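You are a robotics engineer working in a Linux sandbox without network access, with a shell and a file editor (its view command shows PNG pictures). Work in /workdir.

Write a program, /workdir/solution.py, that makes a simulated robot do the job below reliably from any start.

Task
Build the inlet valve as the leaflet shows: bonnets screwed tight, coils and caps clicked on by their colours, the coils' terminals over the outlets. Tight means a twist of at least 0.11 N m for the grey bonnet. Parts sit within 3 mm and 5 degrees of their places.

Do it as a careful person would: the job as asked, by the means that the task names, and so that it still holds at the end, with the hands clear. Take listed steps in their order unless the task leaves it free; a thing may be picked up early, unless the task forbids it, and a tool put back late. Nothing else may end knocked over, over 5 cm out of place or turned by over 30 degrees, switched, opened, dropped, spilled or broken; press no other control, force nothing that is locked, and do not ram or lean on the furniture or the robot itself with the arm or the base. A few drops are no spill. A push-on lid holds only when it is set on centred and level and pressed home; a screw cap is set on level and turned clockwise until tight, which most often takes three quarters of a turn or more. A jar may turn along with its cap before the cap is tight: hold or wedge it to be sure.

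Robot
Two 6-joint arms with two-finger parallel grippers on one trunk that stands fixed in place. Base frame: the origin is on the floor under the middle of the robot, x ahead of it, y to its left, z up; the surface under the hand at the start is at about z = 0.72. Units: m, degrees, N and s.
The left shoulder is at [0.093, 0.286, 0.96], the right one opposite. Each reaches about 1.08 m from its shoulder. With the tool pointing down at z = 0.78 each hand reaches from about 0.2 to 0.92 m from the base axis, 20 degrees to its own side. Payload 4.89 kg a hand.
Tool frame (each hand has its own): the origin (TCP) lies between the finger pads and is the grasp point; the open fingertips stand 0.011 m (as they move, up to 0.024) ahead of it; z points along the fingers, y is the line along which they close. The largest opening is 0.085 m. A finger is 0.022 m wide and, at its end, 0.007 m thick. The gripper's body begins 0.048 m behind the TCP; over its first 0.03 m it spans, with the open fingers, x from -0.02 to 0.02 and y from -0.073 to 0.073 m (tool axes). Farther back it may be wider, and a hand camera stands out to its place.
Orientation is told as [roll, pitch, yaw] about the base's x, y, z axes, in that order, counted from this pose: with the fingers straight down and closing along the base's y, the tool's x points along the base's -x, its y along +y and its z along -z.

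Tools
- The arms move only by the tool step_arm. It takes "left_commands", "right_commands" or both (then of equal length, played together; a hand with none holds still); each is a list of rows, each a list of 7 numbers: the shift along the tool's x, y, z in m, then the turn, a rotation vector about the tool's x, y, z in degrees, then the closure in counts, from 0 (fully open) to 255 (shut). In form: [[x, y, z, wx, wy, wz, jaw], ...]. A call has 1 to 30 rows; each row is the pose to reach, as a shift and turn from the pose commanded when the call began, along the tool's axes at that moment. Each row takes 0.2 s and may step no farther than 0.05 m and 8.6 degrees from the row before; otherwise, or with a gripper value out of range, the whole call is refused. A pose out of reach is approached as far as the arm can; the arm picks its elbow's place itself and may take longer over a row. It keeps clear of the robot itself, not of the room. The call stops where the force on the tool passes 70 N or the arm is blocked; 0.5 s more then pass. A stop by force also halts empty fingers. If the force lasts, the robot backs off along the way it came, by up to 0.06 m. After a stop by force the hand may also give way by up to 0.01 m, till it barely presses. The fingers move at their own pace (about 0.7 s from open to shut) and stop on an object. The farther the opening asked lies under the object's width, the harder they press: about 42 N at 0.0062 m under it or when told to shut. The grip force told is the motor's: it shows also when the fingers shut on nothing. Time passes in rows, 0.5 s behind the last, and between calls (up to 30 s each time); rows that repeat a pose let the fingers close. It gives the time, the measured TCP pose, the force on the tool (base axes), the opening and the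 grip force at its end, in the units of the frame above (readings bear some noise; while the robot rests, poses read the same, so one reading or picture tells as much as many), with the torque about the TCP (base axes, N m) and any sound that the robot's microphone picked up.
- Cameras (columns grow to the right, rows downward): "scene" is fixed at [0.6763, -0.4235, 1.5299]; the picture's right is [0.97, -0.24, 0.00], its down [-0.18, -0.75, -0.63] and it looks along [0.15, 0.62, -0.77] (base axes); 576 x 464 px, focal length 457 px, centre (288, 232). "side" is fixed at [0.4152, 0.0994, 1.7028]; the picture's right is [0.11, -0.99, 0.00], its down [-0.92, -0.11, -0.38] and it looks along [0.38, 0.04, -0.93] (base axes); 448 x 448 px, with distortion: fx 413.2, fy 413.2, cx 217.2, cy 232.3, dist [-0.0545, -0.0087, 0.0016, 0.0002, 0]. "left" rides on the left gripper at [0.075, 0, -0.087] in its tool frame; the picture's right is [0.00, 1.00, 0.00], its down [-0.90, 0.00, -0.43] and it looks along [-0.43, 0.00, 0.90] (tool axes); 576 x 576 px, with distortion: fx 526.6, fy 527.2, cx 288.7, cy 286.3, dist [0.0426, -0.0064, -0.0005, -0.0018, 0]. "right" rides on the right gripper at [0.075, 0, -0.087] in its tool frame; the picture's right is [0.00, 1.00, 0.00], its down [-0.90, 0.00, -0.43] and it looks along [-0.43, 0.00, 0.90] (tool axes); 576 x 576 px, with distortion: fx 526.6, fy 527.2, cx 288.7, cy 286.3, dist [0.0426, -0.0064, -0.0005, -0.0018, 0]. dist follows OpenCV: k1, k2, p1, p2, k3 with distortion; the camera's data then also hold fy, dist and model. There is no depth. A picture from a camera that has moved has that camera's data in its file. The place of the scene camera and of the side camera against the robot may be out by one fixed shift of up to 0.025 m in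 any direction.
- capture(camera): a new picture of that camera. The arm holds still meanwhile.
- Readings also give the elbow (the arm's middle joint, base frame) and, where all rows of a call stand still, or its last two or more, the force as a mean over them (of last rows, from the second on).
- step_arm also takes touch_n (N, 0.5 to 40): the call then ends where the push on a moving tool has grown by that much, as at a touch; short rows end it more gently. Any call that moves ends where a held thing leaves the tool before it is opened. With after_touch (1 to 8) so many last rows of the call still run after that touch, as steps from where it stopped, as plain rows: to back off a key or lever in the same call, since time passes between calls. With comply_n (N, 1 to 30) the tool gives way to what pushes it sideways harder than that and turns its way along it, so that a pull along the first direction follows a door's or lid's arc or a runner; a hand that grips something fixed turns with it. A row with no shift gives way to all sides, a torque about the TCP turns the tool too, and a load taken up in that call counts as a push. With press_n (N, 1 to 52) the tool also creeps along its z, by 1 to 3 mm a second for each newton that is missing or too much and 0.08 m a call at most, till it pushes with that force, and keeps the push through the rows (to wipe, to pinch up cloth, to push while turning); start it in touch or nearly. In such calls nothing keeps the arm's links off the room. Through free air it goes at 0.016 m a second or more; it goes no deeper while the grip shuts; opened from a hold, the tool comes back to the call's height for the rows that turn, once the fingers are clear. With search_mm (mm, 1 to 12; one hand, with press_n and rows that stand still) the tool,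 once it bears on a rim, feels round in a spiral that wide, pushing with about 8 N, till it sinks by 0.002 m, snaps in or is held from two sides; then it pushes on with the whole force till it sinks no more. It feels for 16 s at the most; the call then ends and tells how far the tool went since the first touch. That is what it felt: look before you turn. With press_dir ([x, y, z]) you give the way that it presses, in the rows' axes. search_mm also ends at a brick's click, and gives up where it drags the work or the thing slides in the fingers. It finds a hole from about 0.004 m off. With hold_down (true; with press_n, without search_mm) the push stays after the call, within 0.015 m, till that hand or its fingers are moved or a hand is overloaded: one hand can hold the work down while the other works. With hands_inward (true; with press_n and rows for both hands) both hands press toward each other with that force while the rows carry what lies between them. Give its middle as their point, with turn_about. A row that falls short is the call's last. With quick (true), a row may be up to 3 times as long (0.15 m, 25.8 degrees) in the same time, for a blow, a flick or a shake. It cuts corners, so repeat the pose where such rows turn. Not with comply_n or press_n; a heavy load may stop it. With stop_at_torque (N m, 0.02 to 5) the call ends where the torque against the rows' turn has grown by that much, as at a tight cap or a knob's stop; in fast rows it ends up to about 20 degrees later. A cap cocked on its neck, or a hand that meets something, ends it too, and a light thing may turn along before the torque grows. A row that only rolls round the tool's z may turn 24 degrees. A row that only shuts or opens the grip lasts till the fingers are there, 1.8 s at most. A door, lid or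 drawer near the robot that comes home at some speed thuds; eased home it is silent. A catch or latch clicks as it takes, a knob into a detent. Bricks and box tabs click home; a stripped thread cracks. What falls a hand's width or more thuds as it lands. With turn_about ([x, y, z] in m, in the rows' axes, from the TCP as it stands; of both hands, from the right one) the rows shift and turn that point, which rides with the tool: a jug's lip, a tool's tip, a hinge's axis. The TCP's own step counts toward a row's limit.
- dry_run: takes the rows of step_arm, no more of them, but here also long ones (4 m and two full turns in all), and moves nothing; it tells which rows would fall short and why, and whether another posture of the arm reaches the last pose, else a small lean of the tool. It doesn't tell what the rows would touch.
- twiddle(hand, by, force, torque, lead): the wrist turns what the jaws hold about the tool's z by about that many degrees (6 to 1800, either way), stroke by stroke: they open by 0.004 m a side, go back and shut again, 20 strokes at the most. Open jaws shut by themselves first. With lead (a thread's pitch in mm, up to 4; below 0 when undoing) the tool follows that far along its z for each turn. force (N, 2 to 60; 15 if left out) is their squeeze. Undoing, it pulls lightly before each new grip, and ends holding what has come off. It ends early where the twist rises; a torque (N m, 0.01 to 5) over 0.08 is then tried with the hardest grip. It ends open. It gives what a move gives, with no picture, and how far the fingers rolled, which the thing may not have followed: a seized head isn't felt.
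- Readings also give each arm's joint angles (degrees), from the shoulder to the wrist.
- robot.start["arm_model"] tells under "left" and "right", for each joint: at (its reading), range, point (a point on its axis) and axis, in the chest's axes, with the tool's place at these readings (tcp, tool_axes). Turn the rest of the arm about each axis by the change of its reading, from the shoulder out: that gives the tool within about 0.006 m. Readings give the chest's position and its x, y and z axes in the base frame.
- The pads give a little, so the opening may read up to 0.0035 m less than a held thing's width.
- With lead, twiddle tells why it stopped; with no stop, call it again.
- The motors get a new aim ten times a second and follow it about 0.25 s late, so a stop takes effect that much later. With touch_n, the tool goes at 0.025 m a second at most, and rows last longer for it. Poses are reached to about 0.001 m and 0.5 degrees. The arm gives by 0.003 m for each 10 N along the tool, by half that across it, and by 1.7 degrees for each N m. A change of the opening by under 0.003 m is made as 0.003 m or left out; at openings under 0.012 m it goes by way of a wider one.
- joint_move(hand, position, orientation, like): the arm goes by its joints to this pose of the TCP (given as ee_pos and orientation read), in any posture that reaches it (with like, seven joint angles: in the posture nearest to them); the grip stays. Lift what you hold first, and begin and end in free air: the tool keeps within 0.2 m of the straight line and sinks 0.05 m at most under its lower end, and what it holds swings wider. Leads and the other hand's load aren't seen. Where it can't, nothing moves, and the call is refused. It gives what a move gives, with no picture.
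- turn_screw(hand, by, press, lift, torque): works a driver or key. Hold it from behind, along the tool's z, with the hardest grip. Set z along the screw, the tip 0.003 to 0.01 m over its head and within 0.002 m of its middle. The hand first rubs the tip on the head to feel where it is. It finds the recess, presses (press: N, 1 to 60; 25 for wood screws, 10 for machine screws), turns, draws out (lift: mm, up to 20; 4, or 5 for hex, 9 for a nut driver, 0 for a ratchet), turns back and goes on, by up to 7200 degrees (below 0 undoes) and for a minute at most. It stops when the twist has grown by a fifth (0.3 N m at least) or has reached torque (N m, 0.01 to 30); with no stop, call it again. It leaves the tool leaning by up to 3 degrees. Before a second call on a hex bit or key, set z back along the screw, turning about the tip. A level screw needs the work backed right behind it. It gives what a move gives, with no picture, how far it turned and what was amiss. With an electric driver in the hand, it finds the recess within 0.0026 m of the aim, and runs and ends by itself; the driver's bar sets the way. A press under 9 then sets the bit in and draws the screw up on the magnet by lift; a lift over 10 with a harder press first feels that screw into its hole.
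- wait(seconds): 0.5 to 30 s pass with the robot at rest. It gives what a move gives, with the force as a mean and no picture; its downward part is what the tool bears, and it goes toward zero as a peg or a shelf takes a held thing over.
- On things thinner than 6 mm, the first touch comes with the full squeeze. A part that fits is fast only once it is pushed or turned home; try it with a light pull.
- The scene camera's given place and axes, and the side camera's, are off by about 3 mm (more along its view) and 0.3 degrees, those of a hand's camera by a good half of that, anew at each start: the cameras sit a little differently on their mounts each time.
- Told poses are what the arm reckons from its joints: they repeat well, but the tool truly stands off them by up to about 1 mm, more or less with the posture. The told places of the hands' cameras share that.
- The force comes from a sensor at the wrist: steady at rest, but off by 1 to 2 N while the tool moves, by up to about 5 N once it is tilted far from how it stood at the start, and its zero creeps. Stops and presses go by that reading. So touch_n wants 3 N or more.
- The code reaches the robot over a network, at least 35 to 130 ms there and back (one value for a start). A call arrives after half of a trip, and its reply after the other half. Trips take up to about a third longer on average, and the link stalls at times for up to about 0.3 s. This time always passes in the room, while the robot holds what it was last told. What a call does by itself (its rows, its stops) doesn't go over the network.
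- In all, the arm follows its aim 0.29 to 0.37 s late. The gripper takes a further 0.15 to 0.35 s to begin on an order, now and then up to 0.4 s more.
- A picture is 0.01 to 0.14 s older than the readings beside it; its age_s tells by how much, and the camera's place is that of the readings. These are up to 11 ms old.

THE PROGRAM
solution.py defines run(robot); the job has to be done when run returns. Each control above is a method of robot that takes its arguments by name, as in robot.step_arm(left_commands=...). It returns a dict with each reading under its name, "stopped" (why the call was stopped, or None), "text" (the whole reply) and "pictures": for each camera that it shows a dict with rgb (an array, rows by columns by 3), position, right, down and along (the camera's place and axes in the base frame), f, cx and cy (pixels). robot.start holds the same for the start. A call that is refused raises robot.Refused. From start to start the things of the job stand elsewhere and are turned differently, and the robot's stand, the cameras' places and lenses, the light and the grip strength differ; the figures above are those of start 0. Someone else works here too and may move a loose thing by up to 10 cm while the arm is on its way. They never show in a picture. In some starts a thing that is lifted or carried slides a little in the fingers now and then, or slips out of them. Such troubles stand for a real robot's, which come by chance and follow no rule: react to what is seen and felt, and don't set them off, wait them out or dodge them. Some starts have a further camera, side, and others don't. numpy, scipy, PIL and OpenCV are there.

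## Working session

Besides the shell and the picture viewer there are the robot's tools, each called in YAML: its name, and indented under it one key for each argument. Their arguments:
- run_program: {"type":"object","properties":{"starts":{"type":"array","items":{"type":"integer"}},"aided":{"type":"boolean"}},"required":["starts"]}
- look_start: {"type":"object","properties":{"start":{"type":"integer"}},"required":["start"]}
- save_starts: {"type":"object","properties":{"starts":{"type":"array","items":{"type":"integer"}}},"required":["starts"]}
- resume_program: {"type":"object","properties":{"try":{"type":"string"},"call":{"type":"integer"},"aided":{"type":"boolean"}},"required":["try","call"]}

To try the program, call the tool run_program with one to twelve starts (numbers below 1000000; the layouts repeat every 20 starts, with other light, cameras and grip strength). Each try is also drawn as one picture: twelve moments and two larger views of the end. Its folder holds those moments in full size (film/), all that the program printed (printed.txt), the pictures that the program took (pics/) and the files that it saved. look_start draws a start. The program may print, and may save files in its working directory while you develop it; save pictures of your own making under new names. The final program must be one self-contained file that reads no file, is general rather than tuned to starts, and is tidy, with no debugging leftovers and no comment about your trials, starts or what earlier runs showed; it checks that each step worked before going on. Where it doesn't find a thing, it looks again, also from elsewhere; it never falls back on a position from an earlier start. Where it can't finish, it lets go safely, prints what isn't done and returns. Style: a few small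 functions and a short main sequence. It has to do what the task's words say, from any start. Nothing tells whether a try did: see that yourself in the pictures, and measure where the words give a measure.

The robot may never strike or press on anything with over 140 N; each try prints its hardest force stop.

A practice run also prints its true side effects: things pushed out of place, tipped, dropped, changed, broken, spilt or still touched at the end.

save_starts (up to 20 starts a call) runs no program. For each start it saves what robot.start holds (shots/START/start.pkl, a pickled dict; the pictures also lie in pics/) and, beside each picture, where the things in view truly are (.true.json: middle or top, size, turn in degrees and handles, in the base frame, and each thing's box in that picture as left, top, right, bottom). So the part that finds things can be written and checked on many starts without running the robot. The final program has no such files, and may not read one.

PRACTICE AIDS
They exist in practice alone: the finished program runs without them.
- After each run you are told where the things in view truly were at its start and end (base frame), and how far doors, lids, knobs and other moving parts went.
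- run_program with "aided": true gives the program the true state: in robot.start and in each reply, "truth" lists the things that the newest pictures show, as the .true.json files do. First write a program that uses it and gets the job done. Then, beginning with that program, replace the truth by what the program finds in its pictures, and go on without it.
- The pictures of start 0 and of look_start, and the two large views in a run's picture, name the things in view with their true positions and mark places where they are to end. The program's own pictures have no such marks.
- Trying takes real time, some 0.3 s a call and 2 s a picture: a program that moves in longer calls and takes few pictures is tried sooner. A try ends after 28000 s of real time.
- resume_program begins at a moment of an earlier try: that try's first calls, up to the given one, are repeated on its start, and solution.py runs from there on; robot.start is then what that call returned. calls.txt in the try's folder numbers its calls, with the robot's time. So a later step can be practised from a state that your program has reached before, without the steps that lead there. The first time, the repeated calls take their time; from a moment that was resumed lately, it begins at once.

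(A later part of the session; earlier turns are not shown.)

run_program:
  starts: [24,25,27,29,30,31,32,33,35,36,38,39]
  aided: true

```text
start 24: the program ran to its end; ended at 102 s after 53 calls; force stops 0; side effects: none; picture: runs/007_start24/film.png
truly, at the start (base frame, m): black diaphragm middle [0.613, 0.213, 0.733], turned 47.0 degrees; steel plunger middle [0.658, 0.21, 0.743], turned -28.0 degrees; black diaphragm middle [0.722, 0.348, 0.737], turned -150.0 degrees; steel plunger middle [0.676, 0.423, 0.735], turned -7.0 degrees; black diaphragm middle [0.524, 0.293, 0.729], turned -93.0 degrees; steel plunger middle [0.541, 0.409, 0.735], turned 117.0 degrees; orange inlet strainer middle [0.708, -0.23, 0.741], turned -149.0 degrees; orange inlet strainer middle [0.63, -0.233, 0.741], turned 63.0 degrees; grey bonnet middle [0.854, 0.215, 0.742], turned 128.0 degrees; red coil middle [0.803, -0.231, 0.741], turned -57.0 degrees; grey bonnet middle [0.788, 0.262, 0.754], turned -90.0 degrees; yellow coil middle [0.864, -0.023, 0.741], turned 11.0 degrees; grey bonnet middle [0.825, 0.417, 0.734], turned 91.0 degrees; blue coil middle [0.791, -0.162, 0.741], turned -90.0 degrees; red inlet cap middle [0.658, -0.183, 0.742], turned -90.0 degrees; blue inlet cap middle [0.636, -0.122, 0.742], turned 29.0 degrees
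truly, at the end (base frame, m): black diaphragm middle [0.613, 0.213, 0.733], turned 47.0 degrees; steel plunger middle [0.658, 0.21, 0.743], turned -28.0 degrees; black diaphragm middle [0.722, 0.348, 0.737], turned -150.0 degrees; steel plunger middle [0.676, 0.423, 0.735], turned -7.0 degrees; black diaphragm middle [0.524, 0.293, 0.729], turned -93.0 degrees; steel plunger middle [0.541, 0.409, 0.735], turned 117.0 degrees; orange inlet strainer middle [0.708, -0.23, 0.741], turned -149.0 degrees; orange inlet strainer middle [0.63, -0.233, 0.741], turned 63.0 degrees; grey bonnet middle [0.854, 0.215, 0.742], turned 128.0 degrees; red coil middle [0.803, -0.231, 0.741], turned -57.0 degrees; grey bonnet middle [0.788, 0.262, 0.754], turned -90.0 degrees; yellow coil middle [0.864, -0.023, 0.741], turned 11.0 degrees; grey bonnet middle [0.825, 0.417, 0.734], turned 91.0 degrees; blue coil middle [0.791, -0.162, 0.741], turned -90.0 degrees; red inlet cap middle [0.658, -0.183, 0.742], turned -90.0 degrees; blue inlet cap middle [0.636, -0.122, 0.742], turned 29.0 degrees
touch z 720.7 seen 718.2449297146428 [0.1 0.5 1.3]
left 0.5 [688.34  50.36 720.7 ] -0.21 [-1.26  1.72 -2.3 ] [0.11 0.17 0.21] [array([0.74]), array([0.1]), array([0.15]), array([0.76])]
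t 49.27323794364929 45.9
touch z 720.4000000000001 seen 717.9678030812147 [-0.2  0.3  1.4]
right 0.45 [690.01  49.65 720.4 ] 0.07 [ 1.35 -0.48 -2.62] [-0.12  0.12  0.01] [array([0.75]), array([0.67]), array([0.67]), array([0.76])]
t 114.52558851242065 99.6
t 116.62855434417725 102.0

start 25: the program ran to its end; ended at 101 s after 53 calls; force stops 0; side effects: none; picture: runs/007_start25/film.png
truly, at the start (base frame, m): black diaphragm middle [0.674, 0.089, 0.729], turned -179.0 degrees; steel plunger middle [0.814, 0.208, 0.743], turned -90.0 degrees; black diaphragm middle [0.704, 0.448, 0.729], turned 13.0 degrees; steel plunger middle [0.897, 0.418, 0.735], turned -70.0 degrees; black diaphragm middle [0.73, 0.351, 0.737], turned 88.0 degrees; steel plunger middle [0.855, 0.274, 0.743], turned 173.0 degrees; orange inlet strainer middle [0.681, 0.023, 0.733], turned 48.0 degrees; orange inlet strainer middle [0.805, -0.219, 0.741], turned 26.0 degrees; grey bonnet middle [0.959, 0.201, 0.742], turned 149.0 degrees; red coil middle [0.891, -0.232, 0.741], turned -90.0 degrees; grey bonnet middle [0.891, 0.332, 0.742], turned 73.0 degrees; yellow coil middle [0.932, -0.009, 0.741], turned -171.0 degrees; grey bonnet middle [0.79, 0.374, 0.741], turned -4.0 degrees; blue coil middle [0.934, -0.106, 0.741], turned 104.0 degrees; red inlet cap middle [0.741, -0.131, 0.742], turned 159.0 degrees; blue inlet cap middle [0.667, -0.048, 0.734], turned -10.0 degrees
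truly, at the end (base frame, m): black diaphragm middle [0.674, 0.089, 0.729], turned -179.0 degrees; steel plunger middle [0.814, 0.208, 0.743], turned -90.0 degrees; black diaphragm middle [0.704, 0.448, 0.729], turned 13.0 degrees; steel plunger middle [0.897, 0.418, 0.735], turned -70.0 degrees; black diaphragm middle [0.73, 0.351, 0.737], turned 88.0 degrees; steel plunger middle [0.855, 0.274, 0.743], turned 173.0 degrees; orange inlet strainer middle [0.681, 0.023, 0.733], turned 48.0 degrees; orange inlet strainer middle [0.805, -0.219, 0.741], turned 26.0 degrees; grey bonnet middle [0.959, 0.201, 0.742], turned 149.0 degrees; red coil middle [0.891, -0.232, 0.741], turned -90.0 degrees; grey bonnet middle [0.891, 0.332, 0.742], turned 73.0 degrees; yellow coil middle [0.932, -0.009, 0.741], turned -171.0 degrees; grey bonnet middle [0.79, 0.374, 0.741], turned -4.0 degrees; blue coil middle [0.934, -0.106, 0.741], turned 104.0 degrees; red inlet cap middle [0.741, -0.131, 0.742], turned 159.0 degrees; blue inlet cap middle [0.667, -0.048, 0.734], turned -10.0 degrees
touch z 720.1999999999999 seen 720.4818503169986 [ 0.6 -0.2  0.3]
left 0.41 [790.1   49.85 720.2 ] 0.32 [ 0.58 -0.86  0.26] [-0.13  0.21 -0.3 ] [array([0.76]), array([0.6]), array([0.57]), array([0.8])]
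t 50.805290937423706 45.3
touch z 720.6 seen 724.7961658498044 [-0.7  0.   0.9]
right 0.49 [790.51  49.59 720.6 ] -0.18 [ 2.82 -0.93  4.24] [ 0.04 -0.2   0.21] [array([0.77]), array([0.68]), array([0.71]), array([0.75])]
t 115.32333278656006 98.3
t 117.10742497444153 100.6

start 27: the program ran to its end; ended at 100 s after 54 calls; force stops 0; side effects: none; picture: runs/007_start27/film.png
truly, at the start (base frame, m): black diaphragm middle [0.664, 0.04, 0.729], turned -65.0 degrees; steel plunger middle [0.766, 0.12, 0.743], turned 55.0 degrees; black diaphragm middle [0.569, 0.216, 0.729], turned 16.0 degrees; steel plunger middle [0.712, 0.261, 0.735], turned 130.0 degrees; black diaphragm middle [0.745, 0.202, 0.737], turned -48.0 degrees; steel plunger middle [0.815, 0.388, 0.735], turned 88.0 degrees; orange inlet strainer middle [0.762, -0.323, 0.741], turned 90.0 degrees; orange inlet strainer middle [0.679, -0.006, 0.733], turned -144.0 degrees; grey bonnet middle [0.882, 0.14, 0.754], turned -90.0 degrees; red coil middle [0.88, -0.343, 0.738], turned 72.0 degrees; grey bonnet middle [0.888, 0.212, 0.754], turned -90.0 degrees; yellow coil middle [0.937, -0.1, 0.741], turned 167.0 degrees; grey bonnet middle [0.851, 0.317, 0.742], turned 89.0 degrees; blue coil middle [0.891, -0.212, 0.741], turned -90.0 degrees; red inlet cap middle [0.808, -0.321, 0.742], turned -142.0 degrees; blue inlet cap middle [0.741, -0.164, 0.742], turned -5.0 degrees
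truly, at the end (base frame, m): black diaphragm middle [0.664, 0.04, 0.729], turned -65.0 degrees; steel plunger middle [0.766, 0.12, 0.743], turned 55.0 degrees; black diaphragm middle [0.569, 0.216, 0.729], turned 16.0 degrees; steel plunger middle [0.712, 0.261, 0.735], turned 130.0 degrees; black diaphragm middle [0.745, 0.202, 0.737], turned -48.0 degrees; steel plunger middle [0.815, 0.388, 0.735], turned 88.0 degrees; orange inlet strainer middle [0.762, -0.323, 0.741], turned 90.0 degrees; orange inlet strainer middle [0.679, -0.006, 0.733], turned -144.0 degrees; grey bonnet middle [0.882, 0.14, 0.754], turned -90.0 degrees; red coil middle [0.88, -0.343, 0.738], turned 72.0 degrees; grey bonnet middle [0.888, 0.212, 0.754], turned -90.0 degrees; yellow coil middle [0.937, -0.1, 0.741], turned 167.0 degrees; grey bonnet middle [0.852, 0.317, 0.742], turned 89.0 degrees; blue coil middle [0.891, -0.212, 0.741], turned -90.0 degrees; red inlet cap middle [0.808, -0.321, 0.742], turned -142.0 degrees; blue inlet cap middle [0.741, -0.164, 0.742], turned -5.0 degrees
touch z 720.0999999999999 seen 717.4695043730715 [-0.8  0.1  1.3]
left 0.47 [789.63  -0.1  720.1 ] 0.19 [-0.47 -0.61 -3.32] [ 0.11  0.13 -0.2 ] [array([0.74]), array([0.72]), array([0.69]), array([0.79])]
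t 49.230008125305176 45.0
touch z 720.1999999999999 seen 722.6220253532388 [0.1 0.2 0.9]
right 0.52 [789.84  -0.45 720.2 ] -0.07 [ 2.06 -0.82  2.59] [-0.11 -0.05  0.08] [array([0.8]), array([0.69]), array([0.75]), array([0.79])]
t 98.73437285423279 86.9
t 113.38031530380249 99.6

start 29: the program ran to its end; ended at 85 s after 50 calls; force stops 0; side effects: none; picture: runs/007_start29/film.png
truly, at the start (base frame, m): black diaphragm middle [0.662, 0.08, 0.737], turned 37.0 degrees; steel plunger middle [0.714, 0.108, 0.743], turned -90.0 degrees; black diaphragm middle [0.746, 0.249, 0.737], turned 70.0 degrees; steel plunger middle [0.626, 0.286, 0.735], turned -159.0 degrees; black diaphragm middle [0.803, 0.211, 0.737], turned 73.0 degrees; steel plunger middle [0.669, 0.255, 0.743], turned -153.0 degrees; orange inlet strainer middle [0.557, -0.243, 0.733], turned -69.0 degrees; orange inlet strainer middle [0.572, -0.178, 0.733], turned 171.0 degrees; grey bonnet middle [0.871, 0.135, 0.742], turned 110.0 degrees; red coil middle [0.791, -0.332, 0.741], turned -90.0 degrees; grey bonnet middle [0.788, 0.162, 0.754], turned -90.0 degrees; yellow coil middle [0.857, -0.111, 0.741], turned 57.0 degrees; grey bonnet middle [0.728, 0.351, 0.734], turned -170.0 degrees; blue coil middle [0.823, -0.269, 0.741], turned 103.0 degrees; red inlet cap middle [0.695, -0.316, 0.742], turned 116.0 degrees; blue inlet cap middle [0.678, -0.199, 0.742], turned -124.0 degrees
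truly, at the end (base frame, m): black diaphragm middle [0.662, 0.08, 0.737], turned 37.0 degrees; steel plunger middle [0.714, 0.108, 0.743], turned -90.0 degrees; black diaphragm middle [0.746, 0.249, 0.737], turned 70.0 degrees; steel plunger middle [0.626, 0.286, 0.735], turned -159.0 degrees; black diaphragm middle [0.803, 0.211, 0.737], turned 73.0 degrees; steel plunger middle [0.669, 0.255, 0.743], turned -153.0 degrees; orange inlet strainer middle [0.557, -0.243, 0.733], turned -69.0 degrees; orange inlet strainer middle [0.572, -0.178, 0.733], turned 171.0 degrees; grey bonnet middle [0.871, 0.135, 0.742], turned 110.0 degrees; red coil middle [0.791, -0.332, 0.741], turned -90.0 degrees; grey bonnet middle [0.788, 0.162, 0.754], turned -90.0 degrees; yellow coil middle [0.857, -0.111, 0.741], turned 57.0 degrees; grey bonnet middle [0.728, 0.351, 0.734], turned -170.0 degrees; blue coil middle [0.823, -0.269, 0.741], turned 103.0 degrees; red inlet cap middle [0.695, -0.316, 0.742], turned 116.0 degrees; blue inlet cap middle [0.678, -0.199, 0.742], turned -124.0 degrees
touch z 720.3000000000001 seen 722.7862489025283 [0.8 0.  0.5]
left 0.34 [690.05 -50.59 720.3 ] -0.21 [-0.37 -1.01  2.37] [-0.14  0.1   0.17] [array([0.71]), array([0.74]), array([0.65]), array([0.83])]
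t 48.63616228103638 43.5
touch z 720.0999999999999 seen 720.2952642174736 [-0.1 -0.2  0.5]
right 0.44 [690.18 -50.43 720.1 ] -0.01 [ 1.16 -0.48  0.33] [-0.14  0.02  0.13] [array([0.8]), array([0.69]), array([0.74]), array([0.79])]
t 96.33786916732788 83.5
t 98.14797949790955 85.4

start 30: the program ran to its end; ended at 94 s after 53 calls; force stops 0; side effects: none; picture: runs/007_start30/film.png
truly, at the start (base frame, m): black diaphragm middle [0.632, 0.084, 0.729], turned -7.0 degrees; steel plunger middle [0.764, 0.208, 0.743], turned -90.0 degrees; black diaphragm middle [0.592, 0.387, 0.729], turned -96.0 degrees; steel plunger middle [0.728, 0.3, 0.743], turned 165.0 degrees; black diaphragm middle [0.687, 0.371, 0.737], turned -144.0 degrees; steel plunger middle [0.628, 0.292, 0.735], turned 29.0 degrees; orange inlet strainer middle [0.653, -0.248, 0.729], turned -88.0 degrees; orange inlet strainer middle [0.627, -0.073, 0.733], turned -57.0 degrees; grey bonnet middle [0.9, 0.202, 0.742], turned -65.0 degrees; red coil middle [0.841, -0.232, 0.741], turned -90.0 degrees; grey bonnet middle [0.838, 0.262, 0.754], turned -90.0 degrees; yellow coil middle [0.904, -0.074, 0.741], turned 159.0 degrees; grey bonnet middle [0.826, 0.352, 0.742], turned 115.0 degrees; blue coil middle [0.841, -0.162, 0.741], turned -90.0 degrees; red inlet cap middle [0.782, -0.211, 0.742], turned 177.0 degrees; blue inlet cap middle [0.693, -0.102, 0.742], turned -128.0 degrees
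truly, at the end (base frame, m): black diaphragm middle [0.632, 0.084, 0.729], turned -7.0 degrees; steel plunger middle [0.764, 0.208, 0.743], turned -90.0 degrees; black diaphragm middle [0.592, 0.387, 0.729], turned -96.0 degrees; steel plunger middle [0.728, 0.3, 0.743], turned 165.0 degrees; black diaphragm middle [0.687, 0.371, 0.737], turned -144.0 degrees; steel plunger middle [0.628, 0.292, 0.735], turned 29.0 degrees; orange inlet strainer middle [0.653, -0.248, 0.729], turned -88.0 degrees; orange inlet strainer middle [0.627, -0.073, 0.733], turned -57.0 degrees; grey bonnet middle [0.9, 0.202, 0.742], turned -65.0 degrees; red coil middle [0.841, -0.232, 0.741], turned -90.0 degrees; grey bonnet middle [0.838, 0.262, 0.754], turned -90.0 degrees; yellow coil middle [0.904, -0.074, 0.741], turned 159.0 degrees; grey bonnet middle [0.826, 0.352, 0.742], turned 115.0 degrees; blue coil middle [0.841, -0.162, 0.741], turned -90.0 degrees; red inlet cap middle [0.782, -0.211, 0.742], turned 177.0 degrees; blue inlet cap middle [0.693, -0.102, 0.742], turned -128.0 degrees
touch z 721.1999999999999 seen 722.1180153019342 [0.6 0.  0.1]
left 0.44 [739.64  49.3  721.2 ] 0.15 [-2.12  0.69  1.73] [ 0.09  0.06 -0.09] [array([0.74]), array([0.62]), array([0.62]), array([0.78])]
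t 44.87141036987305 40.4
touch z 720.0999999999999 seen 719.563438819931 [0.  0.5 0.5]
right 0.54 [739.82  49.89 720.1 ] 0.01 [ 1.3  -1.71 -0.6 ] [-0.24  0.04 -0.01] [array([0.79]), array([0.68]), array([0.73]), array([0.8])]
t 95.70129346847534 81.8
t 109.03640127182007 93.5

start 31: the program ran to its end; ended at 115 s after 58 calls; force stops 0; side effects: none; picture: runs/007_start31/film.png
truly, at the start (base frame, m): black diaphragm middle [0.714, 0.107, 0.734], turned -104.0 degrees; steel plunger middle [0.664, 0.095, 0.735], turned -64.0 degrees; black diaphragm middle [0.773, 0.258, 0.737], turned 91.0 degrees; steel plunger middle [0.663, 0.142, 0.735], turned -173.0 degrees; black diaphragm middle [0.846, 0.342, 0.729], turned 29.0 degrees; steel plunger middle [0.74, 0.159, 0.743], turned -132.0 degrees; orange inlet strainer middle [0.82, -0.376, 0.741], turned -128.0 degrees; orange inlet strainer middle [0.904, -0.408, 0.733], turned -57.0 degrees; grey bonnet middle [0.945, 0.088, 0.742], turned -118.0 degrees; red coil middle [0.891, -0.332, 0.741], turned -90.0 degrees; grey bonnet middle [0.888, 0.162, 0.754], turned -90.0 degrees; yellow coil middle [0.924, -0.075, 0.741], turned -97.0 degrees; grey bonnet middle [0.781, 0.327, 0.734], turned 29.0 degrees; blue coil middle [0.891, -0.262, 0.741], turned -90.0 degrees; red inlet cap middle [0.794, -0.302, 0.742], turned 58.0 degrees; blue inlet cap middle [0.706, -0.209, 0.738], turned 29.0 degrees
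truly, at the end (base frame, m): black diaphragm middle [0.714, 0.107, 0.734], turned -104.0 degrees; steel plunger middle [0.664, 0.095, 0.735], turned -64.0 degrees; black diaphragm middle [0.773, 0.258, 0.737], turned 91.0 degrees; steel plunger middle [0.663, 0.142, 0.735], turned -173.0 degrees; black diaphragm middle [0.846, 0.342, 0.729], turned 29.0 degrees; steel plunger middle [0.74, 0.159, 0.743], turned -132.0 degrees; orange inlet strainer middle [0.82, -0.376, 0.741], turned -128.0 degrees; orange inlet strainer middle [0.904, -0.408, 0.733], turned -57.0 degrees; grey bonnet middle [0.945, 0.088, 0.742], turned -118.0 degrees; red coil middle [0.891, -0.332, 0.741], turned -90.0 degrees; grey bonnet middle [0.888, 0.162, 0.754], turned -90.0 degrees; yellow coil middle [0.924, -0.075, 0.741], turned -97.0 degrees; grey bonnet middle [0.781, 0.327, 0.734], turned 29.0 degrees; blue coil middle [0.891, -0.262, 0.741], turned -90.0 degrees; red inlet cap middle [0.794, -0.302, 0.742], turned 58.0 degrees; blue inlet cap middle [0.706, -0.209, 0.738], turned 29.0 degrees
touch z 719.9 seen 722.4814756752795 [ 0.  -0.3  0.7]
left 0.45 [790.04 -50.21 719.9 ] 0.23 [-1.09 -0.35  2.94] [-0.18  0.29 -0.03] [array([0.81]), array([0.67]), array([0.75]), array([0.81])]
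t 52.74789643287659 47.7
touch z 719.7 seen 718.5429840981423 [-0.1 -0.6  1.5]
right 0.56 [790.65 -50.89 719.7 ] 0.03 [ 0.54  2.66 -1.24] [0.47 0.15 0.27] [array([0.77]), array([0.22]), array([0.35]), array([0.76])]
t 117.8552737236023 102.5
t 131.43597531318665 114.7

start 32: the program ran to its end; ended at 112 s after 57 calls; force stops 0; side effects: none; picture: runs/007_start32/film.png
truly, at the start (base frame, m): black diaphragm middle [0.663, 0.153, 0.733], turned 32.0 degrees; steel plunger middle [0.606, 0.034, 0.735], turned -5.0 degrees; black diaphragm middle [0.715, 0.371, 0.729], turned 63.0 degrees; steel plunger middle [0.66, 0.201, 0.735], turned 160.0 degrees; black diaphragm middle [0.676, 0.274, 0.737], turned -36.0 degrees; steel plunger middle [0.525, 0.271, 0.735], turned -95.0 degrees; orange inlet strainer middle [0.785, -0.318, 0.741], turned -175.0 degrees; orange inlet strainer middle [0.647, -0.141, 0.729], turned -92.0 degrees; grey bonnet middle [0.899, 0.12, 0.742], turned 53.0 degrees; red coil middle [0.841, -0.282, 0.741], turned -90.0 degrees; grey bonnet middle [0.838, 0.212, 0.754], turned -90.0 degrees; yellow coil middle [0.87, -0.088, 0.741], turned -170.0 degrees; grey bonnet middle [0.839, 0.359, 0.734], turned -106.0 degrees; blue coil middle [0.841, -0.212, 0.741], turned -90.0 degrees; red inlet cap middle [0.714, -0.259, 0.742], turned -177.0 degrees; blue inlet cap middle [0.611, -0.134, 0.734], turned 91.0 degrees
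truly, at the end (base frame, m): black diaphragm middle [0.589, 0.211, 0.729], turned 142.0 degrees; steel plunger middle [0.606, 0.034, 0.735], turned -5.0 degrees; black diaphragm middle [0.715, 0.371, 0.729], turned 63.0 degrees; steel plunger middle [0.66, 0.201, 0.735], turned 160.0 degrees; black diaphragm middle [0.676, 0.274, 0.737], turned -36.0 degrees; steel plunger middle [0.525, 0.271, 0.735], turned -95.0 degrees; orange inlet strainer middle [0.785, -0.318, 0.741], turned -175.0 degrees; orange inlet strainer middle [0.647, -0.141, 0.729], turned -92.0 degrees; grey bonnet middle [0.899, 0.12, 0.742], turned 53.0 degrees; red coil middle [0.841, -0.282, 0.741], turned -90.0 degrees; grey bonnet middle [0.838, 0.212, 0.754], turned -90.0 degrees; yellow coil middle [0.87, -0.088, 0.741], turned -170.0 degrees; grey bonnet middle [0.839, 0.359, 0.734], turned -106.0 degrees; blue coil middle [0.841, -0.212, 0.741], turned -90.0 degrees; red inlet cap middle [0.714, -0.259, 0.742], turned -177.0 degrees; blue inlet cap middle [0.611, -0.134, 0.734], turned 91.0 degrees
touch z 720.0999999999999 seen 721.5888460109795 [0.  0.1 0.2]
left 0.39 [740.08  -0.07 720.1 ] -0.06 [ 0.05 -0.03  1.81] [-0.09 -0.15  0.03] [array([0.78]), array([0.64]), array([0.6]), array([0.81])]
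t 47.62229013442993 45.9
touch z 720.8 seen 719.6605358505252 [-0.2  0.3  0.6]
right 0.45 [740.3    0.43 720.8 ] 0.16 [ 0.76 -0.3  -1.53] [-0.07 -0.05 -0.08] [array([0.78]), array([0.7]), array([0.72]), array([0.77])]
t 112.64826464653015 99.4
t 127.584068775177 111.9

start 33: the program ran to its end; ended at 99 s after 54 calls; force stops 0; side effects: none; picture: runs/007_start33/film.png
truly, at the start (base frame, m): black diaphragm middle [0.618, 0.123, 0.729], turned 67.0 degrees; steel plunger middle [0.698, 0.149, 0.743], turned -166.0 degrees; black diaphragm middle [0.621, 0.249, 0.729], turned -67.0 degrees; steel plunger middle [0.716, 0.309, 0.743], turned -60.0 degrees; black diaphragm middle [0.699, 0.39, 0.729], turned 108.0 degrees; steel plunger middle [0.754, 0.297, 0.743], turned -36.0 degrees; orange inlet strainer middle [0.754, -0.309, 0.741], turned 19.0 degrees; orange inlet strainer middle [0.608, -0.178, 0.733], turned -77.0 degrees; grey bonnet middle [0.832, 0.14, 0.754], turned -90.0 degrees; red coil middle [0.841, -0.282, 0.741], turned -90.0 degrees; grey bonnet middle [0.807, 0.26, 0.742], turned -2.0 degrees; yellow coil middle [0.879, -0.121, 0.741], turned -145.0 degrees; grey bonnet middle [0.802, 0.372, 0.734], turned -88.0 degrees; blue coil middle [0.841, -0.212, 0.741], turned -90.0 degrees; red inlet cap middle [0.648, -0.265, 0.736], turned 92.0 degrees; blue inlet cap middle [0.698, -0.194, 0.742], turned 13.0 degrees
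truly, at the end (base frame, m): black diaphragm middle [0.618, 0.123, 0.729], turned 67.0 degrees; steel plunger middle [0.698, 0.149, 0.743], turned -166.0 degrees; black diaphragm middle [0.621, 0.249, 0.729], turned -67.0 degrees; steel plunger middle [0.716, 0.309, 0.743], turned -60.0 degrees; black diaphragm middle [0.699, 0.39, 0.729], turned 108.0 degrees; steel plunger middle [0.754, 0.297, 0.743], turned -36.0 degrees; orange inlet strainer middle [0.754, -0.309, 0.741], turned 19.0 degrees; orange inlet strainer middle [0.608, -0.178, 0.733], turned -77.0 degrees; grey bonnet middle [0.832, 0.14, 0.754], turned -90.0 degrees; red coil middle [0.841, -0.282, 0.741], turned -90.0 degrees; grey bonnet middle [0.807, 0.26, 0.742], turned -2.0 degrees; yellow coil middle [0.879, -0.121, 0.741], turned -145.0 degrees; grey bonnet middle [0.802, 0.372, 0.734], turned -88.0 degrees; blue coil middle [0.841, -0.212, 0.741], turned -90.0 degrees; red inlet cap middle [0.648, -0.265, 0.736], turned 92.0 degrees; blue inlet cap middle [0.698, -0.194, 0.742], turned 13.0 degrees
touch z 720.7 seen 721.7198729672685 [-0.3  0.   0.9]
left 0.49 [739.67  -1.13 720.7 ] 0.01 [-2.56  0.5   1.42] [-0.07  0.17 -0.1 ] [array([0.8]), array([0.68]), array([0.77]), array([0.83])]
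t 48.600276947021484 44.8
touch z 720.6 seen 721.2813205814535 [0.8 0.1 0.7]
right 0.62 [739.84   0.21 720.6 ] -0.04 [ 1.28 -1.45  0.78] [-0.16  0.12  0.17] [array([0.81]), array([0.69]), array([0.72]), array([0.8])]
t 98.37765884399414 86.3
t 112.11006259918213 98.9

start 35: the program ran to its end; ended at 95 s after 53 calls; force stops 0; side effects: none; picture: runs/007_start35/film.png
truly, at the start (base frame, m): black diaphragm middle [0.689, 0.259, 0.737], turned 167.0 degrees; steel plunger middle [0.619, 0.211, 0.735], turned -32.0 degrees; black diaphragm middle [0.58, 0.317, 0.729], turned -65.0 degrees; steel plunger middle [0.843, 0.439, 0.735], turned -68.0 degrees; black diaphragm middle [0.597, 0.407, 0.729], turned 155.0 degrees; steel plunger middle [0.667, 0.435, 0.735], turned -12.0 degrees; orange inlet strainer middle [0.771, -0.182, 0.741], turned -70.0 degrees; orange inlet strainer middle [0.716, -0.252, 0.733], turned -57.0 degrees; grey bonnet middle [0.893, 0.252, 0.742], turned -28.0 degrees; red coil middle [0.828, -0.234, 0.74], turned -94.0 degrees; grey bonnet middle [0.838, 0.312, 0.754], turned -90.0 degrees; yellow coil middle [0.883, 0.01, 0.741], turned -32.0 degrees; grey bonnet middle [0.748, 0.411, 0.742], turned -64.0 degrees; blue coil middle [0.841, -0.112, 0.741], turned -90.0 degrees; red inlet cap middle [0.676, -0.095, 0.742], turned 70.0 degrees; blue inlet cap middle [0.716, -0.035, 0.742], turned 176.0 degrees
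truly, at the end (base frame, m): black diaphragm middle [0.689, 0.259, 0.737], turned 167.0 degrees; steel plunger middle [0.619, 0.211, 0.735], turned -32.0 degrees; black diaphragm middle [0.58, 0.317, 0.729], turned -65.0 degrees; steel plunger middle [0.843, 0.439, 0.735], turned -68.0 degrees; black diaphragm middle [0.597, 0.407, 0.729], turned 155.0 degrees; steel plunger middle [0.667, 0.435, 0.735], turned -12.0 degrees; orange inlet strainer middle [0.771, -0.182, 0.741], turned -70.0 degrees; orange inlet strainer middle [0.716, -0.252, 0.733], turned -57.0 degrees; grey bonnet middle [0.893, 0.252, 0.742], turned -28.0 degrees; red coil middle [0.828, -0.234, 0.74], turned -93.0 degrees; grey bonnet middle [0.838, 0.312, 0.754], turned -90.0 degrees; yellow coil middle [0.883, 0.01, 0.741], turned -32.0 degrees; grey bonnet middle [0.748, 0.411, 0.742], turned -64.0 degrees; blue coil middle [0.841, -0.112, 0.741], turned -90.0 degrees; red inlet cap middle [0.676, -0.095, 0.742], turned 70.0 degrees; blue inlet cap middle [0.716, -0.035, 0.742], turned 176.0 degrees
touch z 720.1999999999999 seen 720.2606950013187 [-0.7  0.4  2.6]
left 0.47 [739.91 100.31 720.2 ] 0.39 [1.87 0.4  0.39] [-0.23  0.4  -0.28] [array([0.74]), array([0.55]), array([0.61]), array([0.77])]
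t 43.49962377548218 40.6
touch z 720.5 seen 725.0160932965605 [0.6 0.4 1.7]
right 0.46 [740.52  99.66 720.5 ] -0.11 [ 1.52 -0.6   4.14] [-0.   -0.01  0.02] [array([0.79]), array([0.27]), array([0.3]), array([0.8])]
t 93.89451384544373 82.5
t 107.97509765625 94.9

start 36: the program ran to its end; ended at 116 s after 62 calls; force stops 0; side effects: none; picture: runs/007_start36/film.png
truly, at the start (base frame, m): black diaphragm middle [0.664, 0.086, 0.737], turned 28.0 degrees; steel plunger middle [0.613, 0.108, 0.735], turned -152.0 degrees; black diaphragm middle [0.672, 0.182, 0.737], turned -135.0 degrees; steel plunger middle [0.604, 0.224, 0.725], turned -80.0 degrees; black diaphragm middle [0.569, 0.247, 0.729], turned -132.0 degrees; steel plunger middle [0.79, 0.215, 0.743], turned -54.0 degrees; orange inlet strainer middle [0.646, -0.34, 0.741], turned 56.0 degrees; orange inlet strainer middle [0.653, -0.407, 0.733], turned 58.0 degrees; grey bonnet middle [0.854, 0.065, 0.742], turned -81.0 degrees; red coil middle [0.794, -0.389, 0.739], turned -124.0 degrees; grey bonnet middle [0.788, 0.162, 0.754], turned -90.0 degrees; yellow coil middle [0.791, -0.192, 0.741], turned -90.0 degrees; grey bonnet middle [0.737, 0.279, 0.738], turned 26.0 degrees; blue coil middle [0.791, -0.262, 0.741], turned -90.0 degrees; red inlet cap middle [0.646, -0.292, 0.742], turned -96.0 degrees; blue inlet cap middle [0.567, -0.277, 0.734], turned 15.0 degrees
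truly, at the end (base frame, m): black diaphragm middle [0.664, 0.086, 0.737], turned 28.0 degrees; steel plunger middle [0.613, 0.108, 0.735], turned -152.0 degrees; black diaphragm middle [0.672, 0.182, 0.737], turned -135.0 degrees; steel plunger middle [0.604, 0.224, 0.725], turned -80.0 degrees; black diaphragm middle [0.569, 0.247, 0.729], turned -132.0 degrees; steel plunger middle [0.79, 0.215, 0.743], turned -54.0 degrees; orange inlet strainer middle [0.646, -0.34, 0.741], turned 56.0 degrees; orange inlet strainer middle [0.653, -0.407, 0.733], turned 58.0 degrees; grey bonnet middle [0.854, 0.065, 0.742], turned -81.0 degrees; red coil middle [0.794, -0.389, 0.739], turned -124.0 degrees; grey bonnet middle [0.788, 0.162, 0.754], turned -90.0 degrees; yellow coil middle [0.791, -0.192, 0.741], turned -90.0 degrees; grey bonnet middle [0.737, 0.279, 0.738], turned 26.0 degrees; blue coil middle [0.791, -0.262, 0.741], turned -90.0 degrees; red inlet cap middle [0.646, -0.292, 0.742], turned -96.0 degrees; blue inlet cap middle [0.567, -0.277, 0.734], turned 15.0 degrees
touch z 720.4000000000001 seen 720.5892116853923 [ 0.3 -0.6  0.3]
left 0.38 [690.11 -50.26 720.4 ] -0.02 [-1.46 -0.07  0.36] [-0.15  0.06  0.15] [array([0.73]), array([0.71]), array([0.6]), array([0.79])]
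t 49.136881828308105 45.7
touch z 720.4000000000001 seen 717.5609957948412 [-0.1  0.   1.3]
right 0.47 [691.77 -50.13 720.4 ] -0.12 [ 0.81 -0.59 -3.2 ] [-0.2   0.01  0.06] [array([0.83]), array([0.21]), array([0.13]), array([0.83])]
t 119.71389436721802 103.7
t 133.51420402526855 116.3

start 38: the program ran to its end; ended at 103 s after 57 calls; force stops 0; side effects: none; picture: runs/007_start38/film.png
truly, at the start (base frame, m): black diaphragm middle [0.764, 0.133, 0.737], turned 17.0 degrees; steel plunger middle [0.652, 0.128, 0.735], turned -18.0 degrees; black diaphragm middle [0.756, 0.188, 0.737], turned -44.0 degrees; steel plunger middle [0.895, 0.366, 0.735], turned 2.0 degrees; black diaphragm middle [0.669, 0.359, 0.729], turned 130.0 degrees; steel plunger middle [0.737, 0.286, 0.743], turned 99.0 degrees; orange inlet strainer middle [0.695, -0.211, 0.729], turned 84.0 degrees; orange inlet strainer middle [0.597, -0.204, 0.733], turned -111.0 degrees; grey bonnet middle [0.939, 0.083, 0.742], turned 139.0 degrees; red coil middle [0.877, -0.337, 0.74], turned 161.0 degrees; grey bonnet middle [0.888, 0.212, 0.754], turned -90.0 degrees; yellow coil middle [0.891, -0.142, 0.741], turned -90.0 degrees; grey bonnet middle [0.819, 0.307, 0.742], turned -40.0 degrees; blue coil middle [0.958, -0.19, 0.741], turned -112.0 degrees; red inlet cap middle [0.791, -0.273, 0.742], turned 149.0 degrees; blue inlet cap middle [0.758, -0.134, 0.742], turned 69.0 degrees
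truly, at the end (base frame, m): black diaphragm middle [0.764, 0.133, 0.737], turned 17.0 degrees; steel plunger middle [0.652, 0.128, 0.735], turned -18.0 degrees; black diaphragm middle [0.756, 0.188, 0.737], turned -44.0 degrees; steel plunger middle [0.895, 0.366, 0.735], turned 2.0 degrees; black diaphragm middle [0.669, 0.359, 0.729], turned 130.0 degrees; steel plunger middle [0.737, 0.286, 0.743], turned 99.0 degrees; orange inlet strainer middle [0.695, -0.211, 0.729], turned 84.0 degrees; orange inlet strainer middle [0.597, -0.204, 0.733], turned -111.0 degrees; grey bonnet middle [0.939, 0.083, 0.742], turned 139.0 degrees; red coil middle [0.877, -0.337, 0.74], turned 161.0 degrees; grey bonnet middle [0.888, 0.212, 0.754], turned -90.0 degrees; yellow coil middle [0.891, -0.142, 0.741], turned -90.0 degrees; grey bonnet middle [0.819, 0.307, 0.742], turned -40.0 degrees; blue coil middle [0.958, -0.19, 0.741], turned -112.0 degrees; red inlet cap middle [0.791, -0.273, 0.742], turned 149.0 degrees; blue inlet cap middle [0.758, -0.134, 0.742], turned 69.0 degrees
touch z 720.4000000000001 seen 725.0474617329558 [-0.2 -0.1  1. ]
left 0.47 [790.11  -0.46 720.4 ] 0.04 [-0.41 -0.7   4.83] [-0.16  0.23 -0.02] [array([0.8]), array([0.67]), array([0.65]), array([0.76])]
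t 48.15849685668945 43.1
touch z 719.4000000000001 seen 718.1020817028658 [-0.6  0.9  1.7]
right 0.46 [790.27  -1.06 719.4 ] -0.13 [ 0.49 -1.33 -1.69] [-0.13  0.03  0.1 ] [array([0.8]), array([0.72]), array([0.73]), array([0.8])]
t 98.59767937660217 84.1
t 119.81957077980042 102.7

start 39: the program ran to its end; ended at 101 s after 57 calls; force stops 0; side effects: none; picture: runs/007_start39/film.png
truly, at the start (base frame, m): black diaphragm middle [0.723, 0.128, 0.737], turned 21.0 degrees; steel plunger middle [0.624, 0.123, 0.735], turned 11.0 degrees; black diaphragm middle [0.551, 0.255, 0.729], turned -67.0 degrees; steel plunger middle [0.751, 0.293, 0.743], turned 137.0 degrees; black diaphragm middle [0.834, 0.383, 0.729], turned -148.0 degrees; steel plunger middle [0.611, 0.214, 0.735], turned 100.0 degrees; orange inlet strainer middle [0.652, -0.294, 0.729], turned -82.0 degrees; orange inlet strainer middle [0.648, 0.015, 0.733], turned 114.0 degrees; grey bonnet middle [0.889, 0.05, 0.742], turned 167.0 degrees; red coil middle [0.819, -0.346, 0.738], turned -77.0 degrees; grey bonnet middle [0.838, 0.212, 0.754], turned -90.0 degrees; yellow coil middle [0.877, -0.123, 0.741], turned 156.0 degrees; grey bonnet middle [0.853, 0.31, 0.742], turned -146.0 degrees; blue coil middle [0.894, -0.209, 0.741], turned 142.0 degrees; red inlet cap middle [0.689, -0.222, 0.742], turned 28.0 degrees; blue inlet cap middle [0.623, -0.083, 0.734], turned 77.0 degrees
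truly, at the end (base frame, m): black diaphragm middle [0.723, 0.128, 0.737], turned 21.0 degrees; steel plunger middle [0.624, 0.123, 0.735], turned 11.0 degrees; black diaphragm middle [0.551, 0.255, 0.729], turned -67.0 degrees; steel plunger middle [0.751, 0.293, 0.743], turned 137.0 degrees; black diaphragm middle [0.834, 0.383, 0.729], turned -148.0 degrees; steel plunger middle [0.611, 0.214, 0.735], turned 100.0 degrees; orange inlet strainer middle [0.652, -0.294, 0.729], turned -82.0 degrees; orange inlet strainer middle [0.648, 0.015, 0.733], turned 114.0 degrees; grey bonnet middle [0.889, 0.05, 0.742], turned 167.0 degrees; red coil middle [0.819, -0.346, 0.738], turned -77.0 degrees; grey bonnet middle [0.838, 0.212, 0.754], turned -90.0 degrees; yellow coil middle [0.877, -0.123, 0.741], turned 156.0 degrees; grey bonnet middle [0.853, 0.31, 0.742], turned -146.0 degrees; blue coil middle [0.894, -0.209, 0.741], turned 142.0 degrees; red inlet cap middle [0.689, -0.222, 0.742], turned 28.0 degrees; blue inlet cap middle [0.623, -0.083, 0.734], turned 77.0 degrees
touch z 720.6 seen 722.9794138298865 [-0.1  1.2  0.4]
left 0.39 [739.8   -0.52 720.6 ] -0.09 [-1.3   0.15  3.12] [-0.12  0.1   0.05] [array([0.76]), array([0.63]), array([0.58]), array([0.79])]
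t 46.666423082351685 43.4
touch z 720.7 seen 719.658700272991 [ 0.7 -0.6  1.2]
right 0.43 [741.29  -1.41 720.7 ] 0.03 [ 2.56  0.77 -2.24] [ 0.24 -0.3  -0.22] [array([0.78]), array([0.22]), array([0.38]), array([0.75])]
t 95.22550368309021 83.6
t 115.86774969100952 101.2
```

```bash
cd /workdir; ls runs
```

```text
002_start0
003_start0
004_start0
005_start0
006_start2
006_start8
007_start24
007_start25
007_start27
007_start29
007_start30
007_start31
007_start32
007_start33
007_start35
007_start36
007_start38
007_start39
```

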